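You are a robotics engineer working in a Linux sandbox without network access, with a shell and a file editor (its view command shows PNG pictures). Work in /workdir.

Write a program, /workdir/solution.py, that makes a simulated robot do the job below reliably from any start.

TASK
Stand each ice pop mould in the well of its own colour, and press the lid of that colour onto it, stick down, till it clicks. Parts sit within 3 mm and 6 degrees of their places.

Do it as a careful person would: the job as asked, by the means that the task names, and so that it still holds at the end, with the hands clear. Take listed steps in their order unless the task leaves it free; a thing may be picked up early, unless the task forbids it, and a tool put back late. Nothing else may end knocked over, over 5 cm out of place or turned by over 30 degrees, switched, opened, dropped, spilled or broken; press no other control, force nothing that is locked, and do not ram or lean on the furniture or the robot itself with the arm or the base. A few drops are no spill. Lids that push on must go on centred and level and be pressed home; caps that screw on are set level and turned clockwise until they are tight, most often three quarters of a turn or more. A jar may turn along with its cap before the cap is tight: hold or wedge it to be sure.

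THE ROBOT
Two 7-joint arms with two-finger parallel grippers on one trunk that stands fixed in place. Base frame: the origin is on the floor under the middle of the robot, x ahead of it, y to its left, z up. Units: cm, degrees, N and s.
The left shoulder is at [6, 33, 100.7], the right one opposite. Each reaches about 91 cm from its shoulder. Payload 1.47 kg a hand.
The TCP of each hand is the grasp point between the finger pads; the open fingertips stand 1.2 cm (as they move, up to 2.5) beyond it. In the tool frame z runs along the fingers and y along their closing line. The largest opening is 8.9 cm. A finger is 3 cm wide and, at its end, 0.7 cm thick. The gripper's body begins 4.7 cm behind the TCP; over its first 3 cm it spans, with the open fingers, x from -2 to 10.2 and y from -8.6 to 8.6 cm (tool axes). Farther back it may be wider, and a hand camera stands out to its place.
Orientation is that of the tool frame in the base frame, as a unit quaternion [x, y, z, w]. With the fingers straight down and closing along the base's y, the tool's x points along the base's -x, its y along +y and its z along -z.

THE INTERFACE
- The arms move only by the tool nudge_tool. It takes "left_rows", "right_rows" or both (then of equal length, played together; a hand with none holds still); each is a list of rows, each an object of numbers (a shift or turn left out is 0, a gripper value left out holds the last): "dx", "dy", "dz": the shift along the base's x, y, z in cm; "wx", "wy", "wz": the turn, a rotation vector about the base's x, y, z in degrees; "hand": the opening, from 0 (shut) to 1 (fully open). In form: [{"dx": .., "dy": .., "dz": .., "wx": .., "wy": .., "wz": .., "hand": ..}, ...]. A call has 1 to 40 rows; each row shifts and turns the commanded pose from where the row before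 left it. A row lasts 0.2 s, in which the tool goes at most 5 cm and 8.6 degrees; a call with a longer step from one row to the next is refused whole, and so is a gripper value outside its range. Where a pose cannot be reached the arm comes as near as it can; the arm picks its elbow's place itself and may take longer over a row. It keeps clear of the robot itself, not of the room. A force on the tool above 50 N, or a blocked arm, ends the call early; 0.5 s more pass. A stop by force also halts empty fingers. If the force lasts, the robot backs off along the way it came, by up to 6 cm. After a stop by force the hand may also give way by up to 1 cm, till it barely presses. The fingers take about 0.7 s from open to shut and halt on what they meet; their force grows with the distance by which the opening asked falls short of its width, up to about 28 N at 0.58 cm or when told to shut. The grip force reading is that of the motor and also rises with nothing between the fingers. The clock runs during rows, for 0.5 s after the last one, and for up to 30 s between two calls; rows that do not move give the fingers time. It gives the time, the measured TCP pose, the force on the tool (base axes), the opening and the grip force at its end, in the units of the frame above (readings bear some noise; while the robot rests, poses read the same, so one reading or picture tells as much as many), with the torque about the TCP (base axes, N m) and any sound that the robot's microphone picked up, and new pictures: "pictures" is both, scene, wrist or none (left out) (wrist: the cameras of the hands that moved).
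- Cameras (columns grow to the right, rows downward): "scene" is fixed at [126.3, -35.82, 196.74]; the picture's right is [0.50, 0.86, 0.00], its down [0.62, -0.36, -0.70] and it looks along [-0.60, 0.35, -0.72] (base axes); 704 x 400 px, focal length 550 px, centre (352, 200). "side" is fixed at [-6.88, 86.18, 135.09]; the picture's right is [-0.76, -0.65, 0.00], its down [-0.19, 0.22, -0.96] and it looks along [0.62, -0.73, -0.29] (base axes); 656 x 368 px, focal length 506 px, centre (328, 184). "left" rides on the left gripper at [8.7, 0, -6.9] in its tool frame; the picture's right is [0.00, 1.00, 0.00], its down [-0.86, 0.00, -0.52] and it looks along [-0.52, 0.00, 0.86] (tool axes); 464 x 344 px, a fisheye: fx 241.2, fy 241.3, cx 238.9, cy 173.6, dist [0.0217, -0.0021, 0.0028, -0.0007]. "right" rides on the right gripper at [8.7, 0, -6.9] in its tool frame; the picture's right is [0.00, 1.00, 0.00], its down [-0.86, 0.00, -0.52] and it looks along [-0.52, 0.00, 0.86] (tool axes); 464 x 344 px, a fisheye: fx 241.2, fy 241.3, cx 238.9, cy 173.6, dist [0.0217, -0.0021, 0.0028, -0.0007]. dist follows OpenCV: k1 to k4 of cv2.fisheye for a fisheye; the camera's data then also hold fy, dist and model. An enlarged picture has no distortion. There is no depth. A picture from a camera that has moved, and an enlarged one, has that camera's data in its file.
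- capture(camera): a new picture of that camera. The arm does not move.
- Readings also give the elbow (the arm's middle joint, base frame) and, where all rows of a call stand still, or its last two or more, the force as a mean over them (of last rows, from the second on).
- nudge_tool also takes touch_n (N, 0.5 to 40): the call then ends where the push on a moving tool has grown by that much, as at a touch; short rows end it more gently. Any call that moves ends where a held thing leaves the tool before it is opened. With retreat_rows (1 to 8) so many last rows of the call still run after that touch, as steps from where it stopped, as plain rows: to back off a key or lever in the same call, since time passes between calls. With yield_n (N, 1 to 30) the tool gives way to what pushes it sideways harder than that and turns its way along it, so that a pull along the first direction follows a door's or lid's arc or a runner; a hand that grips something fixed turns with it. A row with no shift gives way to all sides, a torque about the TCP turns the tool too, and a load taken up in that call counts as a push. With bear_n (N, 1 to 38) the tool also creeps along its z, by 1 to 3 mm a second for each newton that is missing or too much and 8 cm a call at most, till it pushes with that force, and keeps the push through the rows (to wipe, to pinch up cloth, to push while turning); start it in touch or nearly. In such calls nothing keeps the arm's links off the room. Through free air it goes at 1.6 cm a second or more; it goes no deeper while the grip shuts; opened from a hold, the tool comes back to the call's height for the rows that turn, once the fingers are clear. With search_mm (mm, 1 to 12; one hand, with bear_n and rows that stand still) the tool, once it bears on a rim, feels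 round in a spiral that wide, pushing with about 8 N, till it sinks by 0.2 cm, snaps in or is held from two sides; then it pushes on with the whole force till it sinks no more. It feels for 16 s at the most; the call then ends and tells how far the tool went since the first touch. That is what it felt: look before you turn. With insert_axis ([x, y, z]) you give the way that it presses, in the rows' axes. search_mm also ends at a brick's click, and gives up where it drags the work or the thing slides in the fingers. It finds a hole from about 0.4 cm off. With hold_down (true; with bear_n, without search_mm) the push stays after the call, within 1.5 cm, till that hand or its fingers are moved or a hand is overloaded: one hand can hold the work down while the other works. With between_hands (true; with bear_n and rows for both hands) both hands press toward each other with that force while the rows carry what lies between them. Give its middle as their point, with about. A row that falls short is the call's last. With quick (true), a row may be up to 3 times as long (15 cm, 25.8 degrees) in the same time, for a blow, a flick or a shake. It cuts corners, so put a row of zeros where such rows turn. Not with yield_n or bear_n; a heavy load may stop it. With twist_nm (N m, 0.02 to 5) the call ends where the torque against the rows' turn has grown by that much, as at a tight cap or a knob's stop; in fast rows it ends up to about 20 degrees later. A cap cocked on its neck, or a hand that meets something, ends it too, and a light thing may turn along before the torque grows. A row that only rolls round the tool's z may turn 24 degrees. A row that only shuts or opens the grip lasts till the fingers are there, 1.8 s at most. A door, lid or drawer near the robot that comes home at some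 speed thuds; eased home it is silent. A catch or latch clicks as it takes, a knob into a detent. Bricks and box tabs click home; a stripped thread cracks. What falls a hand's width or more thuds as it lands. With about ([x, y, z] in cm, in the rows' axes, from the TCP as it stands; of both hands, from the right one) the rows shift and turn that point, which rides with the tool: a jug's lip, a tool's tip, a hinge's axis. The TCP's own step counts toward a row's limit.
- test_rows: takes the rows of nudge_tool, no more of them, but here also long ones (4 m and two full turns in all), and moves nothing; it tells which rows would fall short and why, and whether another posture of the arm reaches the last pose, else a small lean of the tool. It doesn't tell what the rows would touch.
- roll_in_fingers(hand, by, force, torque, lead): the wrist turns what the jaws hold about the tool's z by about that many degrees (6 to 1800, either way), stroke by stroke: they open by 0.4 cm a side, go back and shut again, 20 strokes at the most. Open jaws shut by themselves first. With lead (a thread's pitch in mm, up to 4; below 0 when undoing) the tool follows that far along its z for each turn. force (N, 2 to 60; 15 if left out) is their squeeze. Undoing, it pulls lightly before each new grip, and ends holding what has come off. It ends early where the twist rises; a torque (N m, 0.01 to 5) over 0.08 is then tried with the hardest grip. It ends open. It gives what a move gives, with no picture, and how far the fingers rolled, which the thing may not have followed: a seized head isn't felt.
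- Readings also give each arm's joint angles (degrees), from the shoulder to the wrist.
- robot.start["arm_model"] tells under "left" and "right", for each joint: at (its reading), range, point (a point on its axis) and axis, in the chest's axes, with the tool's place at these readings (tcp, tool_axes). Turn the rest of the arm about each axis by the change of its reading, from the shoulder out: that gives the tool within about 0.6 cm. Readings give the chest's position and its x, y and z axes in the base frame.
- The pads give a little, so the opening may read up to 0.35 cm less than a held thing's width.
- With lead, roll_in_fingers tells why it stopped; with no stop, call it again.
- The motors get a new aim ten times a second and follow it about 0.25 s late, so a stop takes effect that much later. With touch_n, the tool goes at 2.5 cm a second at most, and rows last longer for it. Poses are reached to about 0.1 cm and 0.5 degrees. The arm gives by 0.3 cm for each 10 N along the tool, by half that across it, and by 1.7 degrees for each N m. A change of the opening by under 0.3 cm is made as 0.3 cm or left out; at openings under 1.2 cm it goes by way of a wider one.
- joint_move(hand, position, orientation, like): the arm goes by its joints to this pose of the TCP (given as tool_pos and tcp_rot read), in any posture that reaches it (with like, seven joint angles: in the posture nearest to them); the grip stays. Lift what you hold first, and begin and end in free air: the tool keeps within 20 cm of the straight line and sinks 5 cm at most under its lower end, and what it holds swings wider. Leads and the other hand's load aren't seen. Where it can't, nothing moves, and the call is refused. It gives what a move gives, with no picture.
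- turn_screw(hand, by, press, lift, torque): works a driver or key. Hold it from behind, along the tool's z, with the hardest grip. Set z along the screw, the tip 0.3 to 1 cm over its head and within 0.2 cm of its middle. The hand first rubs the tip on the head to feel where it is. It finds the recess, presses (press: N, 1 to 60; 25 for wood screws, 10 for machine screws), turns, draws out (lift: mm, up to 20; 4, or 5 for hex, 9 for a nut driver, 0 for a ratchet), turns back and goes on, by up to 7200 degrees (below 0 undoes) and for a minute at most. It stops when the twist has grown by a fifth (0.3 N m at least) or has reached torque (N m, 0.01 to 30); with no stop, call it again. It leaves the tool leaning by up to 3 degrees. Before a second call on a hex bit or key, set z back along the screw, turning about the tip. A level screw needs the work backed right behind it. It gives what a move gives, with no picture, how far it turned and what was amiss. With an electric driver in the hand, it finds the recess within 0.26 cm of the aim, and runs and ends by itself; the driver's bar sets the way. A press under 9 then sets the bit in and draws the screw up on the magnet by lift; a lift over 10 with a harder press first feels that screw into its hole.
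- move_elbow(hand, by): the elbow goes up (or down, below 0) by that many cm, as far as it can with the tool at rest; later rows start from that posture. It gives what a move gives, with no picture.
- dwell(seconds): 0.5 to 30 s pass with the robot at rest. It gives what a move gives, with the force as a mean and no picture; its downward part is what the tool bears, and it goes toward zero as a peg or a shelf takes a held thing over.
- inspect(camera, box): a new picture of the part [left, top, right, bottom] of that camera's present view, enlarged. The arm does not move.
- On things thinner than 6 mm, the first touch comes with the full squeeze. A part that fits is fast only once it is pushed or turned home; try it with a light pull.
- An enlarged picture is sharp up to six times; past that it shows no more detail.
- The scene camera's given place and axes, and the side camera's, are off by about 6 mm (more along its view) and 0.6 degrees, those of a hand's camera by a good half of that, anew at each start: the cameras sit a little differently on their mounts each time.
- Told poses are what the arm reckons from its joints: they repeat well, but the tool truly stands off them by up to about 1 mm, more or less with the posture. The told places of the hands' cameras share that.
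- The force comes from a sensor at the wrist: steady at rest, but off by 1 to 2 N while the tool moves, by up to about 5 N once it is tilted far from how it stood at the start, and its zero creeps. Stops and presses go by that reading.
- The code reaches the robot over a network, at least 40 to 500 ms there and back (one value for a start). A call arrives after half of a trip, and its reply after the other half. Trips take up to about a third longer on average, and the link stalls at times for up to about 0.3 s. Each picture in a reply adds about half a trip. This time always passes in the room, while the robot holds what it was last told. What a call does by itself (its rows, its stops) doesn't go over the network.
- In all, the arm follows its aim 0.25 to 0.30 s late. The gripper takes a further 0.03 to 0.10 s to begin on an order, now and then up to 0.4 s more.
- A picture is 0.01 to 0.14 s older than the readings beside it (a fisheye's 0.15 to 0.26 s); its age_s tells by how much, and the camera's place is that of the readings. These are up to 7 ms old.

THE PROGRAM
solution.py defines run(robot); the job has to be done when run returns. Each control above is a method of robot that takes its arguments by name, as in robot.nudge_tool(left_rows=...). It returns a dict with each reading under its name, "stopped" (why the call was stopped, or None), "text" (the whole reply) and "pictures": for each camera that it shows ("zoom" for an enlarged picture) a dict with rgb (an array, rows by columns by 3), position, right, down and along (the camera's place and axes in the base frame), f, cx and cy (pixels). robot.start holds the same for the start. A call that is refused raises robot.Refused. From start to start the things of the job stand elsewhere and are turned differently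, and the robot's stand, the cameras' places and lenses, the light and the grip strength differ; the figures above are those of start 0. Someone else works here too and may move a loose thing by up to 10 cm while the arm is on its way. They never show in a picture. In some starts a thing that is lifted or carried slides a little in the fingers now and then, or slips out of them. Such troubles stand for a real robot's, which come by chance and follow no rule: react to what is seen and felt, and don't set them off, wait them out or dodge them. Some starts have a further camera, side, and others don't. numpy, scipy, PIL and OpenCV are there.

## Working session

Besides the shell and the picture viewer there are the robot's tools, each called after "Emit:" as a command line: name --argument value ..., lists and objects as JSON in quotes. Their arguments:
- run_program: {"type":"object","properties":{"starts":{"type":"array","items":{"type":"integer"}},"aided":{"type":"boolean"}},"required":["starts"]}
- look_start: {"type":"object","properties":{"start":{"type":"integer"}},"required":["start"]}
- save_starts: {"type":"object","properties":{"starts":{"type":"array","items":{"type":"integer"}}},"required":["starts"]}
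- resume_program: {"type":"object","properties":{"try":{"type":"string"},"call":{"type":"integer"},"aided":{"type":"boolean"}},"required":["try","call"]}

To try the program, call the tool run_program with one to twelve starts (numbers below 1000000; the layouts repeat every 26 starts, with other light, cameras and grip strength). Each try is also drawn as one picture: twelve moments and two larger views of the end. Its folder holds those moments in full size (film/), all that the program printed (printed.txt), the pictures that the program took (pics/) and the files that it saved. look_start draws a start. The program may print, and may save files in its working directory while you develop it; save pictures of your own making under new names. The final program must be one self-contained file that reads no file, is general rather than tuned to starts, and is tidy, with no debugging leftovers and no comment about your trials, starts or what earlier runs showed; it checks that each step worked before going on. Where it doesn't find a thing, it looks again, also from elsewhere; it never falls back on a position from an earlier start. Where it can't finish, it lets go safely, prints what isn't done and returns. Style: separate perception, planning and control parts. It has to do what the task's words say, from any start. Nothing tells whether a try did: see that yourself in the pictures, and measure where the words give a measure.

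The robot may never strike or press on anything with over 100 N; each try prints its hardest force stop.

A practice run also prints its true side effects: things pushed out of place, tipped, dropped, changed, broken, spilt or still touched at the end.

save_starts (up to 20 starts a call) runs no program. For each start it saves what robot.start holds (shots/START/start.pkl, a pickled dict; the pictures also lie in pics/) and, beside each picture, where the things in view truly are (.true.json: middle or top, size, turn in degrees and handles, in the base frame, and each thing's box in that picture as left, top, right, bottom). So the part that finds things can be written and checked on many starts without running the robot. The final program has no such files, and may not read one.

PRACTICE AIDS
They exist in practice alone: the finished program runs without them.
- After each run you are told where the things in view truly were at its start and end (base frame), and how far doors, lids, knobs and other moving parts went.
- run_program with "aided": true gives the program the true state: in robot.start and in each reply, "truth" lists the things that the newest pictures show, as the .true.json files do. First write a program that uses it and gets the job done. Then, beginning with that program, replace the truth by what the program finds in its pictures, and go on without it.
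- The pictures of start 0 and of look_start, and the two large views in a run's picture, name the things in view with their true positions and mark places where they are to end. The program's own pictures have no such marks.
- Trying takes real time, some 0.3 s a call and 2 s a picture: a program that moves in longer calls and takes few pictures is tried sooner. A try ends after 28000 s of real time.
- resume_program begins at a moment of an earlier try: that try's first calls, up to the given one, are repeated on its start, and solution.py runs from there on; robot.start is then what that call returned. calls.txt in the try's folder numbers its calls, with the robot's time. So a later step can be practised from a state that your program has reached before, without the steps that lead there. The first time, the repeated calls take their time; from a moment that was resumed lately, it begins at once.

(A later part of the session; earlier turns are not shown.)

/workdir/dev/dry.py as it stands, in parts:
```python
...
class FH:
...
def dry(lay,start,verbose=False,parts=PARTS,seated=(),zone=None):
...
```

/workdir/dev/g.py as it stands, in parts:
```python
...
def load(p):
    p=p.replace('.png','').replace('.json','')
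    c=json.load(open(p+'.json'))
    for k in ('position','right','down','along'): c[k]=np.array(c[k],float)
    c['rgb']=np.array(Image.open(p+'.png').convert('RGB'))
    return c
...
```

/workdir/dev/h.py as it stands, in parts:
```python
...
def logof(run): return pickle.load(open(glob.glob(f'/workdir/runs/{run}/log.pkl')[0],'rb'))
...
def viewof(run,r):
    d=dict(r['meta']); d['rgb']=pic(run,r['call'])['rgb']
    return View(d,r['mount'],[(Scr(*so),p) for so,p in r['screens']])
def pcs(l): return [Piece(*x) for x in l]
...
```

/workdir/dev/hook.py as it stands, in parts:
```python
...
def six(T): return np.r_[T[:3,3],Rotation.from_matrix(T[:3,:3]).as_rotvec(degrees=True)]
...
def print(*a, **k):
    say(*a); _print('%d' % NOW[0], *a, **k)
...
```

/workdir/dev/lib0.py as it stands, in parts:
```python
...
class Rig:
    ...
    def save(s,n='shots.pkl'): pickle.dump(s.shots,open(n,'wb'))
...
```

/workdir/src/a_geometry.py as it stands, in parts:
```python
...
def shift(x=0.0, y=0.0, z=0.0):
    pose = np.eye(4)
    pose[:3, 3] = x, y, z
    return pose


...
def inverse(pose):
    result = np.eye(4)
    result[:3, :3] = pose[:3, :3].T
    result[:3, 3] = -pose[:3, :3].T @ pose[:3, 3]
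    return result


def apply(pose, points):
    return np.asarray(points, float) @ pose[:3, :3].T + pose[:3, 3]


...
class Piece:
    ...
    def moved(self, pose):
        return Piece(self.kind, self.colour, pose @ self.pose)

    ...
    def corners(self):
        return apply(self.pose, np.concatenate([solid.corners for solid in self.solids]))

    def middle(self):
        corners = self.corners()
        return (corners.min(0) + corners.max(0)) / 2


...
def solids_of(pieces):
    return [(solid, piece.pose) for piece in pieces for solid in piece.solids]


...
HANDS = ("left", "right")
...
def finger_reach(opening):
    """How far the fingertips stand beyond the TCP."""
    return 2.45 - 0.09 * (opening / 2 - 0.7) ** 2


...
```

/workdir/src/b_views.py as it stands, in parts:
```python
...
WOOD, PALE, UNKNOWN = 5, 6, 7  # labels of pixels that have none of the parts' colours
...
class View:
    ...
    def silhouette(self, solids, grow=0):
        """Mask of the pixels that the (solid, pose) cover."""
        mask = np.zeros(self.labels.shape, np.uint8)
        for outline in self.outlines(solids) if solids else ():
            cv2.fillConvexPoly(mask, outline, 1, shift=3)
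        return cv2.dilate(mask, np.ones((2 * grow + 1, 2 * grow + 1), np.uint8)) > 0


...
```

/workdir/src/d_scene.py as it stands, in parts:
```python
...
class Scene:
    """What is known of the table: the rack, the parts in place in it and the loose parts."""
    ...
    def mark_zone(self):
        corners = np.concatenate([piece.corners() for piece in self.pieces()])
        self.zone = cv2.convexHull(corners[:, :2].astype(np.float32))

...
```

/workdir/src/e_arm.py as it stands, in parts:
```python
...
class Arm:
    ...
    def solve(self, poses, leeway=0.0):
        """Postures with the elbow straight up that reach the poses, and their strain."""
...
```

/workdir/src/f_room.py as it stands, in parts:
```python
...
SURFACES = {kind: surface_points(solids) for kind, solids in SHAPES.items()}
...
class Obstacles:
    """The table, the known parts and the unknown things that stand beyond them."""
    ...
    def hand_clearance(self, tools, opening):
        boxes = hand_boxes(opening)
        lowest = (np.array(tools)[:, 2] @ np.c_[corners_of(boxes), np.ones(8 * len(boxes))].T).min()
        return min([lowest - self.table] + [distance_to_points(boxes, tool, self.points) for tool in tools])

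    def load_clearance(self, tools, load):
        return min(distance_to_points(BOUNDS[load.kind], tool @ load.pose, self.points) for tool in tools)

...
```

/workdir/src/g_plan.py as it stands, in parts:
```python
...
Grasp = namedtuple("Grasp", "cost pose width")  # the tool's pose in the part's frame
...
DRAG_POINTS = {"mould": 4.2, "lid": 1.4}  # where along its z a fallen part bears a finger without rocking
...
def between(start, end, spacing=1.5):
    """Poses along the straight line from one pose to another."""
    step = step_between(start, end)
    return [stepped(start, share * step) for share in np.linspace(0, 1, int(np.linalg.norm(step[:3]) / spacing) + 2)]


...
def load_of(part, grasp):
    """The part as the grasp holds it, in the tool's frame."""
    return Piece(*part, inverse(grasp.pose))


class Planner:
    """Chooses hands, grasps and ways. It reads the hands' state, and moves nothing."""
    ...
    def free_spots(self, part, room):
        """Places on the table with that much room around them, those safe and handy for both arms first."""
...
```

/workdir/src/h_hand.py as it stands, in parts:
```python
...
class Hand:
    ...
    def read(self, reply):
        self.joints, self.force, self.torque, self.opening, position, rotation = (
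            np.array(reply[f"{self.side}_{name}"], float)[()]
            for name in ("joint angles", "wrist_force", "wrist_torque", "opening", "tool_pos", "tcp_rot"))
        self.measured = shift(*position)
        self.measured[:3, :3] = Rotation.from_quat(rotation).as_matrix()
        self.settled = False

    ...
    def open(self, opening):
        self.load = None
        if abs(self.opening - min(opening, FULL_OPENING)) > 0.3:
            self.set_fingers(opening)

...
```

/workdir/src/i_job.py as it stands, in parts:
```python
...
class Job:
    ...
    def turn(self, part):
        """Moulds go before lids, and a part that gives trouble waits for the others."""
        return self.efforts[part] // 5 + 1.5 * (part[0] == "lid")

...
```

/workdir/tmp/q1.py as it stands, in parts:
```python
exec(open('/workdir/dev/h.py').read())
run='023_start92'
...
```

View /workdir/tmp/m.png

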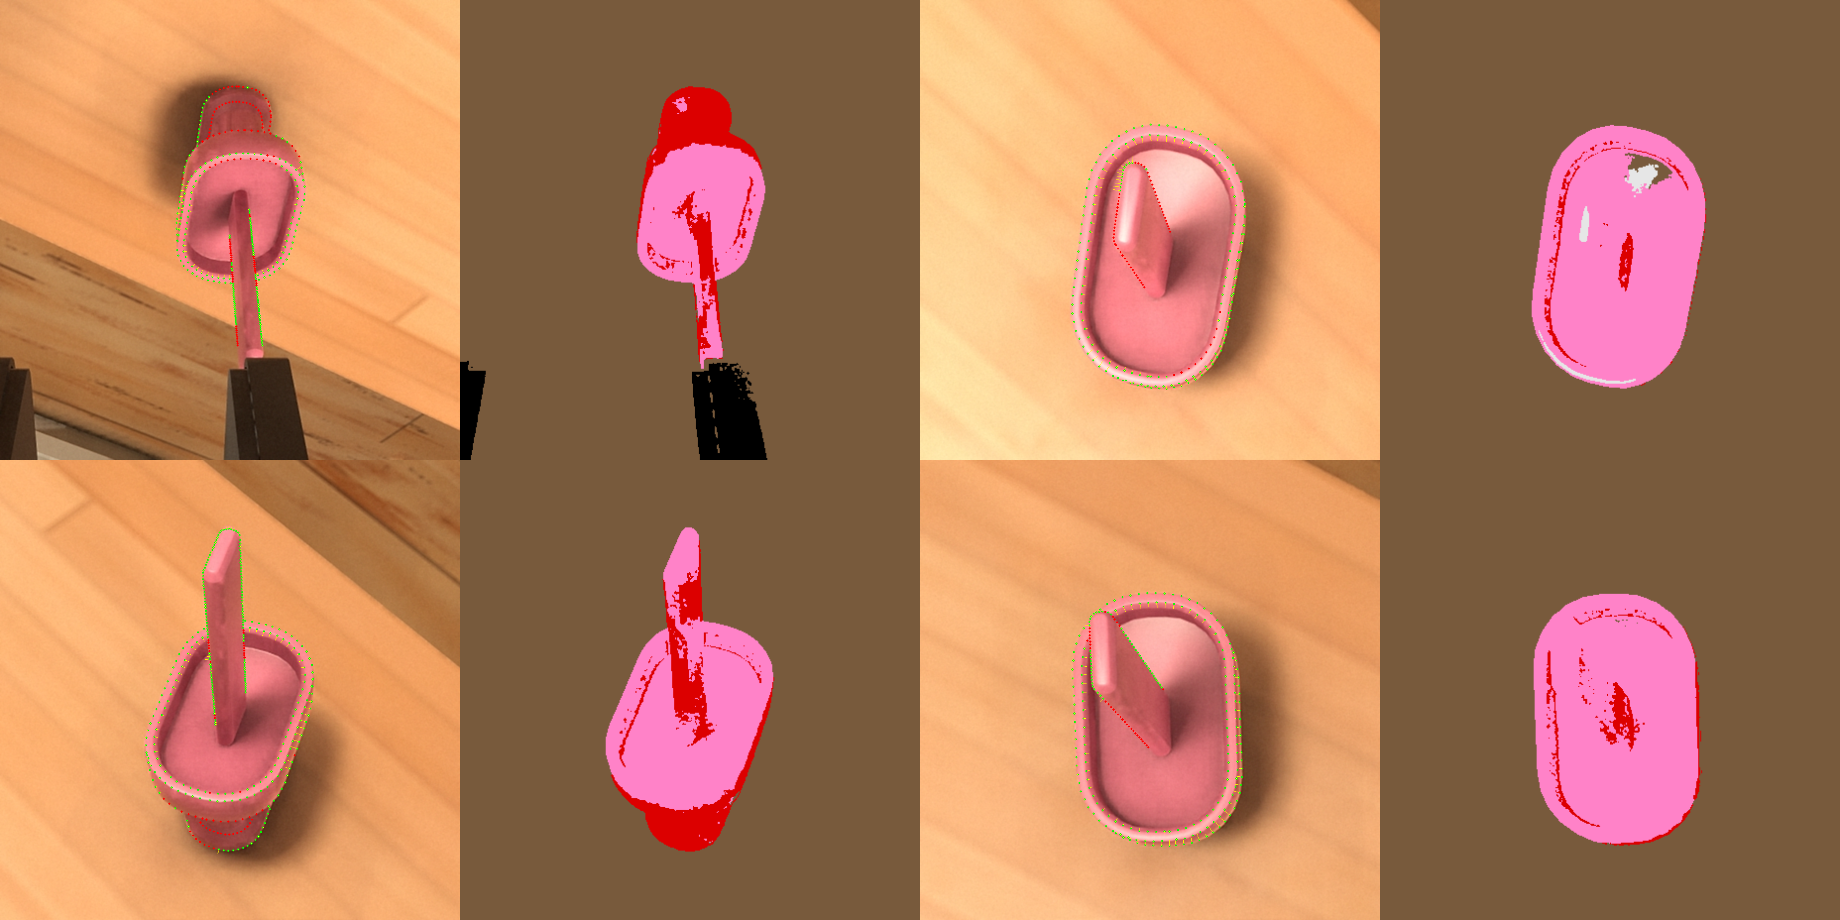

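```bash
cd /workdir && cat > tmp/q2.py <<'E'
exec(open('/workdir/dev/h.py').read())
data=[]
for d in sorted(glob.glob('runs/02[023]_start*')+glob.glob('runs/018_start*')):
    run=os.path.basename(d)
    try: L=logof(run)
    except Exception: continue
    for r in L:
        if r['what']=='loose' and r['new'] and r['new'][0][1] in('pink','red'):
            p=pcs(r['new'])[0]
        elif r['what']=='measure' and r['by'] in('measure_load',) and r['body'][0][1] in('pink','red') and r['result'][1]>.6:
            p=pcs(r['body'])[0].moved(r['result'][0])
        else: continue
        try: v=viewof(run,r['views'][0])
        except Exception as e: continue
        m=v.silhouette(solids_of([p]))&~v.silhouette(v.screens,3) if v.screens else v.silhouette(solids_of([p]))
        m=cv2.erode(m.astype(np.uint8),np.ones((5,5)))>0
        if m.sum()<300: continue
        px=v.smooth[m][::max(m.sum()//1500,1)]
        w=v.smooth[v.labels==WOOD]
        data.append((run,r['what'],p.kind,p.colour,px,np.median(w,0) if len(w)>500 else None,np.bincount(v.labels[m],minlength=8)/m.sum()))
pickle.dump(data,open('tmp/pinkred.pkl','wb')); print(len(data))
E
OMP_NUM_THREADS=1 timeout 550 python tmp/q2.py
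cat > tmp/q3.py <<'E'
exec(open('/workdir/dev/h.py').read())
data=pickle.load(open('tmp/pinkred.pkl','rb'))
def hs(px):
    h,s,v=cv2.split(cv2.cvtColor(px[None].astype(np.float32)/255,cv2.COLOR_RGB2HSV)); return np.where(h>290,h-360,h)[0],s[0],v[0]
for c,o in(('pink',4),('red',0)):
    D=sorted([d for d in data if d[3]==c],key=lambda d:-d[6][o])
    print(c,len(D),np.percentile([d[6][o] for d in D],[50,75,90,97,100]))
    for d in D[:14]:
        h,s,v=hs(d[4]); print(d[0],d[1],d[2],'wrong %.2f'%d[6][o],'h',np.percentile(h,[10,50,90]).round(),'s',np.percentile(s,[10,50,90]),'v',np.percentile(v,[10,50,90]),d[5])
im=np.zeros((500,1000,3),np.float32)
for d in data:
    h,s,v=hs(d[4]); k=(h>-35)&(h<15)
    np.add.at(im[:,:,0 if d[3]=='red' else 1],((499*(1-s[k])).astype(int),((h[k]+35)*19.9).astype(int)),1)
im=cv2.GaussianBlur(im,(0,0),2); im=np.clip(np.log1p(im*20)/np.log1p(im.max()*20),0,1)*255; im=im.astype(np.uint8)
for x in range(-35,15,5): cv2.line(im,(int((x+35)*19.9),0),(int((x+35)*19.9),499),(60,60,120)); cv2.putText(im,str(x),(int((x+35)*19.9),490),0,.4,(255,255,255))
for s in np.arange(.1,1,.1): cv2.line(im,(0,int(499*(1-s))),(999,int(499*(1-s))),(60,60,120)); cv2.putText(im,'%.1f'%s,(0,int(499*(1-s))),0,.4,(255,255,255))
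Image.fromarray(im).save('tmp/m.png')
E
OMP_NUM_THREADS=1 python tmp/q3.py
```

```text
416
pink 211 [0.   0.   0.01 0.05 0.3 ]
023_start92 loose mould wrong 0.30 h [-5. -1.  5.] s [0.49 0.56 0.62] v [0.44 0.68 0.89] [201.48 130.12  76.98]
023_start92 measure mould wrong 0.16 h [-5. -3.  3.] s [0.49 0.54 0.62] v [0.3  0.49 0.88] [224.2  151.61  96.82]
023_start95 measure lid wrong 0.14 h [-13. -11.  -0.] s [0.45 0.48 0.59] v [0.3  0.43 0.52] [96.89 80.9  63.47]
022_start69 measure lid wrong 0.11 h [-12. -10.   1.] s [0.41 0.44 0.55] v [0.33 0.49 0.6 ] [104.06  89.46  67.28]
022_start66 loose mould wrong 0.07 h [-15. -11.   2.] s [0.42 0.49 0.6 ] v [0.38 0.56 0.84] [177.65 132.53  90.31]
023_start92 loose lid wrong 0.07 h [-4. -2.  3.] s [0.36 0.49 0.55] v [0.64 0.85 1.  ] [240.   167.85 111.63]
022_start81 measure lid wrong 0.06 h [-16. -15.  -1.] s [0.42 0.44 0.54] v [0.36 0.51 0.61] [116.86  98.4   79.44]
020_start19 measure lid wrong 0.03 h [-15. -12.  -3.] s [0.42 0.47 0.53] v [0.23 0.62 0.82] [150.77 114.1   72.97]
022_start66 measure lid wrong 0.02 h [-18. -14.  -4.] s [0.39 0.45 0.53] v [0.34 0.49 0.64] [112.51  95.01  74.61]
022_start79 loose lid wrong 0.02 h [-9. -7.  3.] s [0.42 0.46 0.54] v [0.43 0.58 0.75] [157.16 118.61  75.89]
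022_start78 measure lid wrong 0.01 h [-16. -10.  -4.] s [0.44 0.48 0.52] v [0.39 0.51 0.66] [131.47 111.03  91.09]
018_start0 measure lid wrong 0.01 h [-14.  -7.   4.] s [0.3  0.43 0.54] v [0.2  0.6  0.91] [146.85 114.15  75.56]
018_start0 measure lid wrong 0.01 h [-8. -6. -2.] s [0.44 0.46 0.48] v [0.49 0.58 0.68] [116.23  99.6   81.99]
018_start0 measure lid wrong 0.01 h [-14.  -6.   3.] s [0.29 0.42 0.53] v [0.22 0.62 0.98] [151.25 116.57  76.61]
red 205 [0.03 0.13 0.19 0.29 0.45]
022_start79 loose lid wrong 0.45 h [-2.  1.  3.] s [0.26 0.55 0.72] v [0.24 0.46 0.57] [153.91 128.49  99.59]
022_start69 loose lid wrong 0.44 h [3. 4. 7.] s [0.35 0.57 0.76] v [0.42 0.6  0.73] [193.28 151.43 110.25]
023_start105 loose lid wrong 0.43 h [3. 4. 6.] s [0.3  0.58 0.76] v [0.32 0.59 0.72] [198.01 159.8  118.57]
023_start88 loose lid wrong 0.36 h [2. 3. 5.] s [0.38 0.61 0.76] v [0.43 0.67 0.79] [218.6  177.08 131.91]
022_start64 loose lid wrong 0.31 h [ 3.  4. 10.] s [0.35 0.62 0.85] v [0.31 0.5  0.74] [187.39 151.64 113.57]
023_start90 measure lid wrong 0.31 h [-0.  2.  3.] s [0.36 0.63 0.76] v [0.31 0.45 0.61] [146.99 119.93  88.63]
022_start64 loose lid wrong 0.29 h [2. 3. 5.] s [0.37 0.62 0.77] v [0.31 0.57 0.7 ] [197.27 164.64 122.37]
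023_start97 measure lid wrong 0.28 h [1. 2. 3.] s [0.38 0.65 0.78] v [0.44 0.61 0.79] [183.49 139.78 102.  ]
022_start71 loose lid wrong 0.27 h [-1.  1.  3.] s [0.4  0.63 0.76] v [0.34 0.6  0.72] [200.39 167.79 133.17]
022_start78 measure lid wrong 0.25 h [2. 4. 8.] s [0.34 0.76 0.87] v [0.15 0.39 0.63] [143.05 110.52  78.98]
022_start65 loose lid wrong 0.23 h [3. 4. 6.] s [0.45 0.69 0.82] v [0.2  0.52 0.65] [179.94 142.66 105.76]
022_start68 loose lid wrong 0.23 h [-0.  2.  5.] s [0.42 0.64 0.77] v [0.34 0.55 0.67] [201.84 170.29 132.82]
022_start81 loose lid wrong 0.23 h [0. 2. 4.] s [0.43 0.65 0.78] v [0.31 0.55 0.67] [192.44 155.76 118.86]
022_start81 measure lid wrong 0.22 h [2. 4. 7.] s [0.3  0.77 0.86] v [0.15 0.42 0.62] [130.52 104.94  74.87]
```

View /workdir/tmp/m.png

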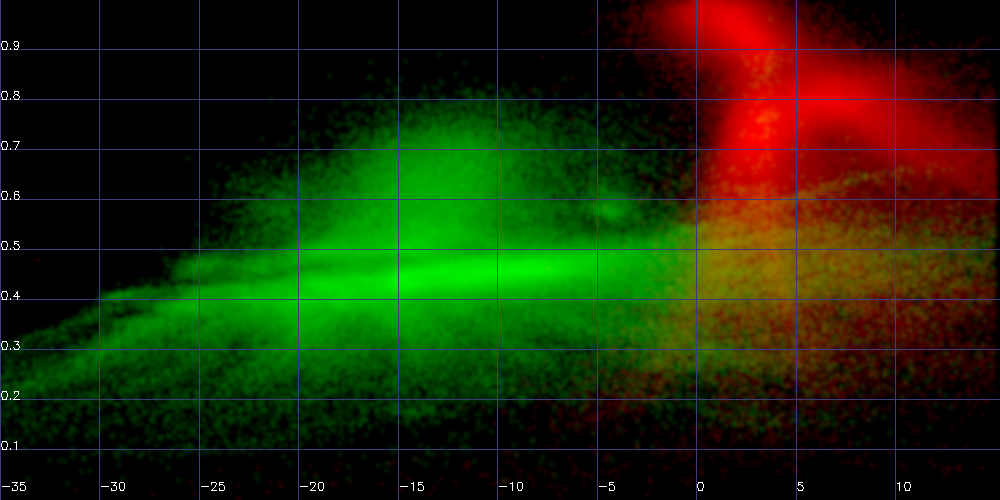

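```bash
cd /workdir && cat dev/mc.py; cat dev/dry.py | head -60
```

```text
# mc.py kind seed count : offline plans for parts that have fallen over
src=open('/workdir/dev/dry.py').read().split("if __name__")[0]; exec(src)
L=pickle.load(open('/workdir/tmp/layouts.pkl','rb'))
def case(kind,seed):
    rng=np.random.default_rng(seed); i=int(rng.integers(20)); lay=dict(L[i])
    sc=Scene(); sc.rack=lay['rack']; sc.loose={p:Piece(*p,lay[p]) for p in PARTS}; sc.mark_zone()
    part=(kind,COLOURS[rng.integers(5)])
    # all that can go first is in place
    seated=[p for p in PARTS if p!=part and not (kind=='mould' and p[0]=='lid')]
    for p in seated: sc.seated.add(p); del sc.loose[p]
    around=Obstacles(sc,but=[part])
    r=int(rng.choice(len(RESTS[kind]),p=[0,.65,.3,.05] if kind=='mould' else [0,.4,.3,.15,.15]))
    while True:
        a=rng.uniform(0,6.283); d=rng.uniform(3,12)
        pose=shift(lay[part][0,3]+d*np.cos(a),lay[part][1,3]+d*np.sin(a),sc.table)@turn(z=rng.uniform(0,360))@RESTS[kind][r]
        if distance_to_points(BOUNDS[kind],pose,around.points)>0 and pose[0,3]>36: break
    lay[part]=pose
    return i,lay,part,seated,sc.zone,r
if __name__=='__main__':
    kind=sys.argv[1]; bad=0
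    seeds=list(map(int,sys.argv[2].split(','))) if ',' in sys.argv[2] else range(int(sys.argv[2]),int(sys.argv[2])+int(sys.argv[3]))
    for seed in seeds:
        i,lay,part,seated,zone,r=case(kind,seed); t=time.time(); pose=lay[part]
        ok,out=dry(lay,pickle.load(open(f'/workdir/shots/{i%20}/start.pkl','rb')),parts=[part],seated=seated,zone=zone); bad+=not ok
        print(seed,i,'rest',r,Piece(*part,pose).middle()[:2].round(),'dir',round(np.degrees(np.arctan2(pose[1,2],pose[0,2]))),'%.0fs'%(time.time()-t),*out,flush=True)
    print('bad',bad)
exec(open('/workdir/dev/h.py').read())
class FH:
    def __init__(s,start,side):
        s.side=side; s.arm=Arm(start,side); s.pose,s.joints=s.arm.parked; s.opening=4.; s.load=None
    def carried(s): return [] if s.load is None else [s.load.moved(s.pose)]
EX=[]
def lean(T): return round(np.degrees(np.arccos(np.clip(-T[2,2],-1,1))))
def dry(lay,start,verbose=False,parts=PARTS,seated=(),zone=None):
    sc=Scene(); sc.rack=lay['rack']; sc.loose={p:Piece(*p,lay[p]) for p in PARTS if p in lay}; sc.mark_zone()
    if zone is not None: sc.zone=zone
    for p in seated: sc.seated.add(p); sc.loose.pop(p,None)
    H=[FH(start,s) for s in HANDS]; pl=Planner(sc,H); out=[]; ok=True
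    def go(h,pose,q):
        if np.abs(q-h.joints).max()<1: return ''
        r=pl.route(h,pose,q)
        if r and h.load is not None:
            c=[h.joints]+[x[1] for x in r]; T=np.concatenate([h.arm.sweep(a,b) for a,b in zip(c,c[1:])])
            EX.append(((T@np.r_[h.load.middle(),1])[:,0]-sc.zone[:,0,0].min()))
        h.pose,h.joints=pose,q
        return '!NOROUTE' if r is None else '~'*(len(r)-1)
    def alone(h,pose,q): o=pl.other(h); return go(o,*o.arm.parked)+go(h,pose,q)
    for part in sorted(parts,key=lambda p:(p[0]=='lid',sc.exposure(np.eye(4),sc.loose[p]) if p in sc.loose else 0)):
        if part not in sc.loose: continue
        txt=part[0][0]+part[1][0]+':'
        for n in range(10):
            _,plan,relay=pl.next_step([part]) or (part in sc.loose and pl.make_room(part)) or (0,None,0)
            hold=next((h for h in H if h.load),None)
            if plan is None:
                txt+=' !NONE'; ok=False
                for h in H: h.load=None
                break
            if isinstance(plan,Fetch):
                h=plan.hand; h.opening=plan.grasp.width+2; txt+=alone(h,plan.visit.gate,plan.visit.posture)
                txt+=' %s%s%d'%(h.side[0].upper(),'e' if plan.grasp.width>3.6 else 's',lean(plan.visit.work))
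                h.load=load_of(part,plan.grasp); h.opening=plan.grasp.width; del sc.loose[part]
                g=h.pose; h.pose=plan.visit.work; w=pl.way_from_edge(h)
                if w: txt+='(low %.0f)'%gap_between(w[0],w[1])[0]; h.pose=w[-1]; h.joints=h.arm.solve(h.pose)[0][0]
                else: txt+='(EXPOSED %.0f)'%sc.exposure(h.pose,h.load)*int(part[0]=='mould' and sc.exposure(h.pose,h.load)>2); h.pose=g
            elif isinstance(plan,Drag):
                h=plan.hand; txt+=alone(h,plan.visit.gate,plan.visit.posture)+' DRAG%s'%plan.way.round(); sc.loose[part]=sc.loose[part].moved(shift(*plan.way))
            elif isinstance(plan,Handover):
                t=pl.other(hold); t.opening=plan.grasp.width+2
                txt+=alone(hold,plan.gate,plan.posture)+go(t,plan.taker_gate,plan.taker_posture)+'>'
                t.pose=plan.taker_gate@shift(z=7); t.joints=t.arm.solve(t.pose)[0][0]; t.load=load_of(part,plan.grasp); t.opening=plan.grasp.width
                hold.load=None; hold.opening+=2; hold.pose=hold.pose@shift(z=-7); hold.joints=hold.arm.solve(hold.pose)[0][0]
                txt+=go(hold,*hold.arm.parked)+('e' if plan.grasp.width>3.6 else 's')
            else:
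                txt+=alone(hold,plan.gate,plan.posture); piece=hold.load.moved(plan.work); hold.load=None
                txt+=' %s%d(%.1f)'%('RELAY' if relay else '',lean(plan.work),plan.cost)
                if relay: sc.loose[part]=piece
                else: sc.seated.add(part); break
        else: txt+=' !LOOP'; ok=False
        out.append(txt)
    return ok and not any('!' in t for t in out),out
if __name__=='__main__':
    L=pickle.load(open(sys.argv[1],'rb'))
    for i in map(int,sys.argv[2:]):
        t=time.time(); ok,out=dry(L[i],pickle.load(open(f'/workdir/shots/{i%20}/start.pkl','rb')))
        e=np.concatenate(EX); print(i,ok,'over front: <0 %.2f <4 %.2f mean %.1f'%((e<0).mean(),(e<4).mean(),e.mean()),EX.clear() or '','%.0fs'%(time.time()-t),L[i]['rack'][:2,3].round(),round(heading(L[i]['rack'])),' | '.join(out),flush=True)
```

```bash
cd /workdir && cat > tmp/q4.py <<'E'
src=open('/workdir/dev/dry.py').read().split("if __name__")[0]; exec(src)
L=[r for r in logof('023_start82') if r['what']=='parts']
sc=Scene(); sc.rack=L[0]['rack']; sc.loose={p.part:p for p in pcs(L[0]['loose'])}; sc.mark_zone()
print(sc.zone[:,0].round())
sc.rack=L[-1]['rack']; sc.seated=L[-1]['seated']; sc.loose={p.part:p for p in pcs(L[-1]['loose'])}
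start=pickle.load(open('/workdir/shots/4/start.pkl','rb'))
H=[FH(start,s) for s in HANDS]; pl=Planner(sc,H)
part=('mould','red'); piece=sc.loose[part]
print(six(sc.rack), 'in rack', apply(inverse(sc.rack),piece.middle()), (inverse(sc.rack)@piece.pose)[:3,:3])
E
cat tmp/q4.py > tmp/q5.py; cat >> tmp/q5.py <<'E'
around, surface = Obstacles(sc, but=[piece.part]), apply(piece.pose, SURFACES[piece.kind])
x, y, _ = apply(piece.pose, [0, 0, DRAG_POINTS[piece.kind]])
back = shift(x, y, surface[np.linalg.norm(surface[:, :2] - [x, y], axis=1) < 1.2, 2].max())
touches=[]
for hand, spin, lean_ in itertools.product(H, range(0, 360, 30), (0, 20, -20)):
    work = back @ turn(z=spin) @ turn(y=180 + lean_) @ shift(-1.5 * np.sign(lean_), 0, -finger_reach(0.0))
    grasp = Grasp(abs(lean_) / 40, inverse(piece.pose) @ work, 0.0)
    visit = pl.visit(hand, [work], load_of(piece.part, grasp), 0.0, around, sight=piece)
    if visit: print(hand.side,spin,lean_,visit.cost, around.hand_clearance([work],0), around.load_clearance([work],load_of(part,grasp)))
for room in (10,8,6.5): print(room,pl.free_spots(part,room))
E
OMP_NUM_THREADS=1 python tmp/q5.py
```

```text
[[ 72.  22.]
 [ 72.  22.]
 [ 72.  22.]
 [ 72.  23.]
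 [ 71.  23.]
 [ 53.  33.]
 [ 53.  34.]
 [ 52.  34.]
 [ 52.  34.]
 [ 52.  34.]
 [ 51.  34.]
 [ 51.  33.]
 [ 51.  33.]
 [ 51.  33.]
 [ 50.  31.]
 [ 50.  30.]
 [ 47.  -7.]
 [ 47.  -8.]
 [ 51. -20.]
 [ 51. -20.]
 [ 57. -38.]
 [ 57. -39.]
 [ 58. -39.]
 [ 58. -39.]
 [ 58. -39.]
 [ 60. -40.]
 [ 61. -40.]
 [ 61. -40.]
 [ 62. -39.]
 [ 62. -39.]
 [ 62. -39.]
 [ 68. -26.]
 [ 68. -25.]
 [ 68. -25.]
 [ 71.  -7.]]
[ 52.07   1.07  90.03   0.08   0.1  -16.13] in rack [6.51 2.09 1.4 ] [[ 0.99  0.   -0.13]
 [-0.13  0.04 -0.99]
 [ 0.    1.    0.04]]
10 [array([65.22, -3.7 ], dtype=float32), array([57.22, 22.3 ], dtype=float32), array([63.22, 20.3 ], dtype=float32)]
8 [array([63.22, -3.7 ], dtype=float32), array([65.22,  2.3 ], dtype=float32), array([57.22, 20.3 ], dtype=float32), array([67.22,  8.3 ], dtype=float32), array([63.22, 18.3 ], dtype=float32), array([67.22, 14.3 ], dtype=float32), array([ 59.22, -27.7 ], dtype=float32), array([55.22, 26.3 ], dtype=float32)]
6.5 [array([61.22, -3.7 ], dtype=float32), array([63.22,  2.3 ], dtype=float32), array([67.22, -1.7 ], dtype=float32), array([65.22, -7.7 ], dtype=float32), array([65.22,  8.3 ], dtype=float32), array([57.22, 20.3 ], dtype=float32), array([63.22, 16.3 ], dtype=float32), array([ 55.22, -21.7 ], dtype=float32), array([ 57.22, -27.7 ], dtype=float32), array([63.22, 22.3 ], dtype=float32), array([53.22, 24.3 ], dtype=float32), array([ 63.22, -27.7 ], dtype=float32), array([ 59.22, -33.7 ], dtype=float32)]
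```

```bash
cd /workdir && cat tmp/q4.py | grep -v "^print" > tmp/q5.py; cat >> tmp/q5.py <<'E'
around, surface = Obstacles(sc, but=[piece.part]), apply(piece.pose, SURFACES[piece.kind])
x, y, _ = apply(piece.pose, [0, 0, DRAG_POINTS[piece.kind]])
back = shift(x, y, surface[np.linalg.norm(surface[:, :2] - [x, y], axis=1) < 1.2, 2].max()); print(back[:3,3],piece.middle(), piece.corners()[:,2].min())
for spin, lean_ in itertools.product(range(0, 360, 30), (0, 20, -20)):
    work = back @ turn(z=spin) @ turn(y=180 + lean_) @ shift(-1.5 * np.sign(lean_), 0, -finger_reach(0.0))
    grasp = Grasp(abs(lean_) / 40, inverse(piece.pose) @ work, 0.0)
    down=between(shift(z=15)@work,work)
    print(spin,lean_,'hand %.2f load %.2f'%(around.hand_clearance(down,0), around.load_clearance(down,load_of(part,grasp))),[h.arm.solve([work,shift(z=15)@work])[1] for h in H])
E
OMP_NUM_THREADS=1 python tmp/q5.py
```

```text
[59.06  1.34 92.57] [58.91  1.27 91.42] 90.03216503448733
0 0 hand -1.32 load 0.25 [array([0.22, 1.19]), array([0.16,  inf])]
0 20 hand 0.04 load 0.25 [array([inf, inf]), array([inf, inf])]
0 -20 hand -1.92 load 0.25 [array([0.  , 0.03]), array([0.  , 0.01])]
30 0 hand -1.43 load 0.25 [array([0.  , 0.97]), array([inf, inf])]
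30 20 hand 0.14 load 0.25 [array([0.41,  inf]), array([inf, inf])]
30 -20 hand -1.92 load 0.25 [array([0., 0.]), array([inf, inf])]
60 0 hand -0.45 load 0.25 [array([0.  , 0.97]), array([0.36,  inf])]
60 20 hand -0.16 load 0.25 [array([0.  , 0.76]), array([inf, inf])]
60 -20 hand -1.94 load 0.25 [array([0.  , 0.97]), array([0.02, 0.11])]
90 0 hand -0.43 load 0.25 [array([0.  , 0.97]), array([ 0., inf])]
90 20 hand -1.36 load 0.25 [array([0., 0.]), array([inf, inf])]
90 -20 hand -0.06 load 0.25 [array([0.52,  inf]), array([0., 0.])]
120 0 hand -0.45 load 0.25 [array([0.  , 0.97]), array([ 0., inf])]
120 20 hand -1.96 load 0.25 [array([0., 0.]), array([ 0., inf])]
120 -20 hand 1.51 load 0.25 [array([inf, inf]), array([ 0., inf])]
150 0 hand -0.54 load 0.25 [array([0.  , 0.97]), array([ 0., inf])]
150 20 hand -1.91 load 0.25 [array([0.04, 0.  ]), array([0., 0.])]
150 -20 hand 1.51 load 0.25 [array([inf, inf]), array([0.95,  inf])]
180 0 hand -0.53 load 0.25 [array([0.  , 0.97]), array([ 0., inf])]
180 20 hand -1.92 load 0.25 [array([0., 0.]), array([0., 0.])]
180 -20 hand 1.51 load 0.25 [array([inf, inf]), array([inf, inf])]
210 0 hand -0.26 load 0.25 [array([0.  , 0.97]), array([ 0., inf])]
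210 20 hand -1.92 load 0.25 [array([0., 0.]), array([0.02, 0.  ])]
210 -20 hand 1.51 load 0.25 [array([0.42,  inf]), array([inf, inf])]
240 0 hand -0.45 load 0.25 [array([0.  , 0.98]), array([ 0., inf])]
240 20 hand -1.94 load 0.25 [array([0.  , 0.97]), array([0., 0.])]
240 -20 hand -0.16 load 0.25 [array([0.  , 0.76]), array([inf, inf])]
270 0 hand -0.43 load 0.25 [array([0.  , 0.97]), array([ 0., inf])]
270 20 hand -0.06 load 0.25 [array([0.52,  inf]), array([0., 0.])]
270 -20 hand -1.36 load 0.25 [array([0., 0.]), array([inf, inf])]
300 0 hand -0.24 load 0.25 [array([0.28, 1.25]), array([ 0., inf])]
300 20 hand 0.10 load 0.25 [array([inf, inf]), array([ 0., inf])]
300 -20 hand -1.96 load 0.25 [array([0.  , 0.06]), array([ 0., inf])]
330 0 hand -1.42 load 0.25 [array([inf, inf]), array([ 0., inf])]
330 20 hand 0.03 load 0.25 [array([inf, inf]), array([0.95,  inf])]
330 -20 hand -1.91 load 0.25 [array([inf, inf]), array([0., 0.])]
```

```bash
cd /workdir && for f in $(grep -l "dragged" runs/*/log.txt); do echo $f; grep -n -A14 "Drag (" $f | grep "Drag (\|dragged\|feel\|Setback\|loose" | sed 's/  */ /g' | cut -c1-210 | head -12; done
```

```text
runs/021_start52/log.txt
32: 105.5 c53 PLAN ('mould', 'pink') Drag ('left', array([67.47, 34.16, 94.96]), array([ 1., -0., -0.]), array([-0., 0., -1.]), array([-8.06, -4.19])) cpu 1.2
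33- 127.4 c57 loose ('mould', 'pink') p23 (array([67.18, 34.22, 91.35]), 'moved', array([-0.27, 0.2 , -0.03]), 'turned 177', 'axis', array([0.99, 0.12, 0.04])) 0.42 0.42 0.42 0.69 0.43 0.27 cpu 1.7
34: 127.4 c57 PLAN ('mould', 'pink') Drag ('left', array([67.16, 34.07, 94.94]), array([ 0., 1., -0.]), array([-0., -0., -1.]), array([-7.79, -4.4 ])) cpu 1.1
35- 133.6 c60 loose ('mould', 'pink') p25 (array([67.19, 34.21, 91.41]), 'moved', array([ 0.01, -0. , 0.06]), 'turned 0', 'axis', array([0.99, 0.12, 0.04])) 0.96 cpu 0.0
36- 138.5 c62 feel left 0.67 off [-0.03 -0.02 0.67 -0.01 0.02 -0.23]
38- 142.6 c64 dragged [ 59.35 29.72 94.9 -126.58 -127.66 0.18] F [0.7 0.6 4.3]
40- 149.0 c68 loose ('mould', 'red') p27 (array([52.1 , 23.43, 94.2 ]), 'moved', array([-0.02, 0.05, 0.01]), 'turned 5', 'axis', array([ 0., -0., 1.])) 0.93 cpu 0.0
41- 154.4 c70 feel left 0.00 off [-0.03 -0.02 -0.1 0.13 0.18 -0.19]
44- 161.4 c75 Setback: TEST drop of ('mould', 'red').
runs/021_start54/log.txt
32: 108.2 c54 PLAN ('mould', 'pink') Drag ('left', array([81.51, 39.45, 94.31]), array([0.81, 0.47, 0.34]), array([ 0.3 , 0.17, -0.94]), array([-14.47, -17.91])) cpu 0.2
33- 131.6 c58 loose ('mould', 'pink') p23 (array([82.85, 40.54, 91.5 ]), 'moved', array([-0.56, 0.12, 0.12]), 'turned 178', 'axis', array([0.98, 0.21, 0.04])) 0.33 0.33 0.33 0.82 0.28 0.37 cpu 1.6
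34: 131.6 c58 PLAN ('mould', 'pink') Drag ('left', array([80.88, 39.28, 94.43]), array([0.81, 0.47, 0.34]), array([ 0.3 , 0.17, -0.94]), array([-13.91, -18.03])) cpu 0.3
35- 135.5 c61 loose ('mould', 'pink') p25 (array([82.87, 40.53, 91.45]), 'moved', array([ 0.02, -0.01, -0.04]), 'turned 0', 'axis', array([0.98, 0.21, 0.04])) 0.96 cpu 0.0
36- 142.5 c64 feel left 1.42 off [-0.03 -0.02 1.42 0.11 0.13 -0.06]
38- 150.4 c66 dragged [ 67.05 21.45 95.09 -166.26 -44.63 -29.93] F [1.6 1.6 5.8]
40- 155.5 c70 loose ('mould', 'yellow') p27 (array([56.14, 23.37, 94.21]), 'moved', array([-0.11, -0.11, 0. ]), 'turned 10', 'axis', array([-0., 0., 1.])) 0.92 cpu 0.1
41- 161.0 c72 feel left 0.00 off [-0.02 -0.1 0.03 -0.02 0.07 -0.23]
44- 165.9 c76 Setback: TEST drop of ('mould', 'yellow').
59: 207.3 c91 PLAN ('mould', 'pink') Drag ('left', array([68.62, 23.01, 95.05]), array([-0.5 , -0.87, -0. ]), array([ 0., 0., -1.]), array([-11.73, -6.64])) cpu 0.8
60- 222.6 c94 loose ('mould', 'pink') p36 (array([68.74, 23.16, 91.44]), 'moved', array([ 0.06, 0.01, -0.01]), 'turned 0', 'axis', array([0.94, 0.34, 0.05])) 0.81 cpu 0.0
61- 227.7 c96 feel left 0.67 off [ 0.03 -0.01 0.67 0.13 0.03 -0.04]
runs/021_start55/log.txt
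34: 105.2 c57 PLAN ('mould', 'pink') Drag ('left', array([56.83, 38.21, 95. ]), array([ 1., -0., -0.]), array([-0., 0., -1.]), array([ 4.57, -6.54])) cpu 1.5
35- 128.1 c61 loose ('mould', 'pink') p25 (array([56.78, 38.34, 91.51]), 'moved', array([ 0. , -0.01, 0.1 ]), 'turned 1', 'axis', array([-0.95, 0.32, 0.04])) 0.80 cpu 0.0
36- 132.7 c63 feel left 0.61 off [ 0.08 0.03 0.6 -0.33 -0.04 0.26]
38- 136.3 c65 dragged [ 61.37 31.71 94.99 -179.76 -1.62 0.72] F [-1.1 1. 6.7]
40- 141.1 c69 loose ('mould', 'red') p27 (array([62.67, 42.12, 94.33]), 'moved', array([-0.51, -0.31, 0.09]), 'turned 9', 'axis', array([0., 0., 1.])) 0.92 cpu 0.0
41- 146.3 c71 feel left 0.00 off [ 0.03 0.01 -0.07 0.01 0.15 0.21]
45- 153.1 c76 Setback: TEST drop of ('mould', 'red').
runs/021_start56/log.txt
33: 129.9 c56 PLAN ('mould', 'green') Drag ('right', array([69.99, -7.42, 94.32]), array([0.47, 0.81, 0.34]), array([ 0.17, 0.3 , -0.94]), array([-7.92, 1.6 ])) cpu 1.0
34- 151.4 c59 loose ('mould', 'green') p23 (array([70.63, -5.54, 92.3 ]), 'moved', array([-0.47, -0.08, 0.91]), 'turned 162', 'axis', array([0.96, 0.01, 0.28])) 0.43 0.44 0.43 0.47 0.40 0.42 0.51 0.65 cpu 2.8
35: 151.4 c59 PLAN ('mould', 'green') Drag ('right', array([68.66, -6.7 , 95.67]), array([0.81, 0.47, 0.34]), array([ 0.3 , 0.17, -0.94]), array([-7.45, 1.68])) cpu 0.7
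36- 159.1 c62 loose ('mould', 'green') p25 (array([70.65, -5.56, 92.22]), 'moved', array([ 0.02, -0.01, -0.08]), 'turned 0', 'axis', array([0.96, 0.01, 0.28])) 0.64 0.66 0.48 0.40 0.42 0.40 cpu 1.9
37- 167.6 c64 feel left 0.65 off [ 0.09 -0.01 0.64 -0.01 0.15 0.01]
39- 172.1 c66 dragged [ 61.19 -4.96 95.09 -166.57 -44.27 -29.4 ] F [-0.4 0. 1. ]
41- 180.8 c71 loose ('mould', 'red') p27 (array([63.89, 6.61, 94.21]), 'moved', array([ 0.1 , -0.03, -0. ]), 'turned 4', 'axis', array([0., 0., 1.])) 0.86 cpu 0.0
42- 187.9 c73 feel left 0.00 off [ 0.12 0.04 -0.01 -0.22 -0.07 0.36]
44- 196.3 c78 Setback: TEST drop of ('mould', 'red').
127: 492.1 c195 PLAN ('lid', 'red') Drag ('right', array([ 67.24, -10.04, 95.41]), array([0.47, 0.81, 0.34]), array([ 0.17, 0.3 , -0.94]), array([-5.17, -6.69])) cpu 1.1
128- 519.8 c198 loose ('lid', 'red') p77 (array([68.11, -7.44, 92.19]), 'moved', array([-0.25, -0.27, 0.35]), 'turned 30', 'axis', array([-0.2 , 0.95, 0.24])) 0.37 0.38 0.37 0.16 0.27 0.17 0.29 0.19 0.28 0.24 0
132: 519.8 c198 PLAN ('lid', 'red') Drag ('right', array([ 67. , -10.33, 96.26]), array([0.47, 0.81, 0.34]), array([ 0.17, 0.3 , -0.94]), array([-4.93, -6.42])) cpu 0.6
runs/021_start57/log.txt
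32: 114.8 c55 PLAN ('mould', 'pink') Drag ('right', array([48.73, 0.98, 95.01]), array([ 0.5 , 0.87, -0. ]), array([-0., -0., -1.]), array([ 4.73, -4.64])) cpu 3.4
33- 139.2 c58 loose ('mould', 'pink') p23 (array([48.95, 1. , 91.54]), 'moved', array([0.17, 0.16, 0.12]), 'turned 179', 'axis', array([-0.92, 0.38, 0.04])) 0.32 0.32 0.32 0.89 0.35 0.58 cpu 1.6
34: 139.2 c58 PLAN ('mould', 'pink') Drag ('left', array([49.01, 0.86, 95.13]), array([-0.5 , -0.87, -0. ]), array([ 0., 0., -1.]), array([ 4.55, -4.79])) cpu 3.6
35- 150.8 c62 loose ('mould', 'pink') p25 (array([48.71, 0.93, 91.54]), 'moved', array([-0.24, -0.07, 0. ]), 'turned 0', 'axis', array([-0.92, 0.39, 0.04])) 0.84 cpu 0.0
36- 156.7 c64 feel left 0.53 off [-0. -0.05 0.52 0.22 0.07 -0.13]
38- 160.4 c66 dragged [ 53.28 -3.9 94.93 89.3 -156.28 -0.18] F [-1.6 1.4 5.7]
40- 170.8 c71 loose ('mould', 'green') p27 (array([51.48, 4.84, 94.26]), 'moved', array([ 0.02, -0.13, 0.01]), 'turned 2', 'axis', array([ 0., -0., 1.])) 0.85 cpu 0.0
41- 177.2 c73 feel left 0.00 off [ 0.01 0. -0.02 0.09 -0.23 0.08]
44- 183.9 c78 Setback: TEST drop of ('mould', 'green').
103: 364.6 c156 PLAN ('lid', 'pink') Drag ('right', array([ 57.69, -48.74, 96.07]), array([ 0., 1., -0.]), array([-0., -0., -1.]), array([-4.18, 3.93])) cpu 0.7
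104- 383.9 c159 loose ('lid', 'pink') p56 (array([ 58.05, -50.37, 91.78]), 'moved', array([ 0.36, -2.64, -0.06]), 'turned 166', 'axis', array([ 0.31, -0.93, 0.2 ])) 0.10 0.10 0.10 0.78 0.14 0.34 0.12 0.24 0.11 
105: 383.9 c159 PLAN ('lid', 'pink') Drag ('right', array([ 58.19, -49.52, 96. ]), array([ 0.5 , 0.87, -0. ]), array([-0., -0., -1.]), array([-4.54, 6.57])) cpu 0.9
runs/021_start59/log.txt
131: 479.9 c184 PLAN ('mould', 'green') Drag ('left', array([72.57, 8.79, 96.18]), array([ 0.81, -0.47, 0.34]), array([ 0.3 , -0.17, -0.94]), array([-5.78, -8.1 ])) cpu 0.4
132- 487.2 c187 loose ('mould', 'green') p66 (array([74.25, 7.75, 92.27]), 'moved', array([-0.36, -0.03, -0.08]), 'turned 176', 'axis', array([-0.78, -0.63, 0.03])) 0.43 0.45 0.43 0.37 0.45 0.56 cpu 1.6
134- 496.9 c191 loose ('mould', 'green') p68 (array([74.6 , 7.78, 92.34]), 'moved', array([0.35, 0.03, 0.07]), 'turned 176', 'axis', array([0.73, 0.68, 0.03])) 0.58 0.59 0.39 0.40 0.59 0.82 cpu 1.3
136: 496.9 c191 PLAN ('mould', 'green') Drag ('left', array([72.57, 8.79, 96.17]), array([ 0.81, -0.47, 0.34]), array([ 0.3 , -0.17, -0.94]), array([-5.78, -8.1 ])) cpu 0.5
137- 507.8 c195 loose ('mould', 'green') p70 (array([74.24, 7.75, 92.26]), 'moved', array([-0.36, -0.03, -0.07]), 'turned 176', 'axis', array([-0.78, -0.63, 0.03])) 0.54 0.53 0.40 0.41 0.42 0.56 cpu 1.5
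139- 517.2 c199 loose ('mould', 'green') p72 (array([74.59, 7.76, 92.36]), 'moved', array([0.35, 0.01, 0.09]), 'turned 176', 'axis', array([0.73, 0.68, 0.03])) 0.57 0.58 0.39 0.40 0.58 0.83 cpu 1.0
141: 517.2 c199 PLAN ('mould', 'green') Drag ('left', array([72.56, 8.77, 96.19]), array([ 0.81, -0.47, 0.34]), array([ 0.3 , -0.17, -0.94]), array([-5.77, -8.08])) cpu 0.4
142- 526.7 c203 loose ('mould', 'green') p74 (array([74.38, 7.59, 92.3 ]), 'moved', array([-0.21, -0.16, -0.06]), 'turned 176', 'axis', array([-0.68, -0.73, 0.03])) 0.44 0.44 0.39 0.37 0.44 0.52 cpu 1.4
144- 536.0 c207 loose ('mould', 'green') p76 (array([74.57, 7.77, 92.34]), 'moved', array([0.19, 0.18, 0.05]), 'turned 176', 'axis', array([0.73, 0.68, 0.03])) 0.58 0.58 0.39 0.43 0.58 0.80 cpu 1.2
146: 536.0 c207 PLAN ('mould', 'green') Drag ('left', array([72.54, 8.78, 96.18]), array([ 0.81, -0.47, 0.34]), array([ 0.3 , -0.17, -0.94]), array([-5.75, -8.09])) cpu 0.4
147- 546.7 c211 loose ('mould', 'green') p78 (array([74.23, 7.76, 92.26]), 'moved', array([-0.35, -0.01, -0.08]), 'turned 176', 'axis', array([-0.78, -0.63, 0.04])) 0.42 0.51 0.43 0.37 0.42 0.57 cpu 1.5
149- 556.8 c215 loose ('mould', 'green') p80 (array([74.6 , 7.8 , 92.35]), 'moved', array([0.37, 0.03, 0.09]), 'turned 176', 'axis', array([0.73, 0.68, 0.03])) 0.58 0.58 0.39 0.40 0.59 0.81 cpu 1.1
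runs/021_start60/log.txt
96: 293.8 c147 PLAN ('lid', 'green') Drag ('right', array([ 70.01, -12.08, 97.21]), array([0.81, 0.47, 0.34]), array([ 0.3 , 0.17, -0.94]), array([-3.81, -1.72])) cpu 0.5
97- 310.5 c150 loose ('lid', 'green') p54 (array([ 71.82, -10.07, 92.67]), 'moved', array([-0.16, 0.11, -0.09]), 'turned 1', 'axis', array([0.38, 0.9 , 0.23])) 0.71 cpu 0.1
98- 316.6 c153 feel left 0.99 off [ 0.03 -0.04 0.99 0.08 0.03 -0.14]
100- 320.4 c155 dragged [ 66.09 -13.76 96.96 -165.84 -46.66 -28.48] F [ 0.3 -0.3 0.1]
102- 325.4 c158 Setback: the green lid is no longer where it was.
runs/021_start61/log.txt
156: 600.6 c241 PLAN ('mould', 'pink') Drag ('left', array([62.8 , 26.9 , 94.96]), array([ 0.87, 0.5 , -0. ]), array([-0., -0., -1.]), array([-0.71, 5.53])) cpu 2.2
157- 611.5 c244 loose ('mould', 'pink') p88 (array([62.65, 26.74, 91.51]), 'moved', array([-0.07, -0.03, 0.14]), 'turned 1', 'axis', array([-0.84, -0.53, 0.04])) 0.82 cpu 0.0
158- 616.2 c246 feel left 0.54 off [-0.01 0.04 0.54 0.37 0.22 0.09]
160- 619.4 c248 dragged [ 62.06 32.26 94.92 173.51 47.88 -0.9 ] F [ 0.1 -1.2 5.4]
164- 638.2 c253 loose ('mould', 'blue') p90 (array([60.95, 18.38, 94.26]), 'moved', array([ 0.03, -0.28, 0.07]), 'turned 2', 'axis', array([0.01, 0.01, 1. ])) 0.98 cpu 0.0
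165- 643.5 c255 feel left 0.00 off [ 0.04 0.03 -0.02 -0.15 0.13 0.12]
167- 654.2 c260 feel left 0.56 off [-0. 0.02 0.56 -0.11 -0.07 -0.25]
runs/021_start62/log.txt
71: 303.9 c107 PLAN ('mould', 'red') Drag ('left', array([53.72, 25.37, 94.97]), array([ 0.87, 0.5 , -0. ]), array([-0., -0., -1.]), array([ 3.59, -11.15])) cpu 1.5
72- 315.4 c110 loose ('mould', 'red') p44 (array([53.57, 25.5 , 91.44]), 'moved', array([-0.04, 0.04, 0.07]), 'turned 0', 'axis', array([-0.64, 0.76, 0.04])) 0.72 cpu 0.0
73- 321.1 c112 feel left 0.64 off [-0.01 -0.02 0.64 0.06 0.26 0.2 ]
75- 326.2 c114 dragged [ 57.2 14.42 94.87 -173.79 -46.42 0.18] F [0.1 2.3 5.6]
77- 331.9 c118 loose ('mould', 'red') p46 (array([57.52, 16.26, 91.23]), 'moved', array([ 0.36, 1.91, -0.22]), 'turned 5', 'axis', array([-0.58, 0.81, 0.04])) 0.77 cpu 0.3
79- 336.4 c121 loose ('mould', 'red') p48 (array([57.5 , 16.27, 91.18]), 'moved', array([-0.02, 0.01, -0.05]), 'turned 0', 'axis', array([-0.58, 0.81, 0.04])) 0.80 cpu 0.0
80- 342.3 c123 feel left 0.00 off [-0.01 0. 0.13 -0.01 -0.25 -0.1 ]
85- 358.2 c130 feel left 0.00 off [ 0.02 0. -0. 0.02 -0.03 -0.2 ]
runs/022_start65/log.txt
199: 569.4 c305 PLAN ('lid', 'red') Drag ('right', array([ 64.4 , -12.42, 95.37]), array([0.47, 0.81, 0.34]), array([ 0.17, 0.3 , -0.94]), array([ -6.16, -12.2 ])) cpu 4.3
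200- 591.9 c308 loose ('lid', 'red') p103 (array([65.34, -9.82, 91.7 ]), 'moved', array([-0.07, -0.2 , -0.09]), 'turned 2', 'axis', array([0.32, 0.93, 0.21])) 0.77/0.89 cpu 0.1
201- 598.5 c311 feel left 0.99 off [-0.01 0.01 0.99 -0.24 0. -0.33]
203- 603.7 c313 dragged [ 58.14 -24.89 95.22 -146.48 -82.19 -25.58] F [ 0.1 0.2 -0.7]
204- 605.1 c315 Setback: the red lid is no longer where it was.
208: 621.4 c327 PLAN ('lid', 'red') Drag ('right', array([ 65.4 , -12.7 , 95.37]), array([0. , 0.94, 0.34]), array([ 0. , 0.34, -0.94]), array([ -6.05, -12.22])) cpu 3.4
209- 642.1 c330 loose ('lid', 'red') p111 (array([65.32, -9.82, 91.69]), 'moved', array([ 0.03, -0.23, -0.1 ]), 'turned 2', 'axis', array([0.32, 0.93, 0.21])) 0.77/0.87 cpu 0.1
210- 649.3 c333 feel left 1.02 off [ 0.1 0.01 1.02 -0.01 -0.03 -0.21]
212- 654.6 c335 dragged [ 59.19 -25.17 95.2 -118.34 -114.83 -20.92] F [ 0.5 0.1 -0.4]
213- 656.8 c337 Setback: the red lid is no longer where it was.
217- 716.3 c366 loose ('lid', 'red') p125 (array([65.38, -9.8 , 91.77]), 'moved', array([-0.01, -0.11, -0.02]), 'turned 1', 'axis', array([0.31, 0.93, 0.21])) 0.79/0.86 cpu 0.1
218- 722.3 c368 feel left 0.00 off [-0.02 0.08 -0. 0.06 0.09 0.07]
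```

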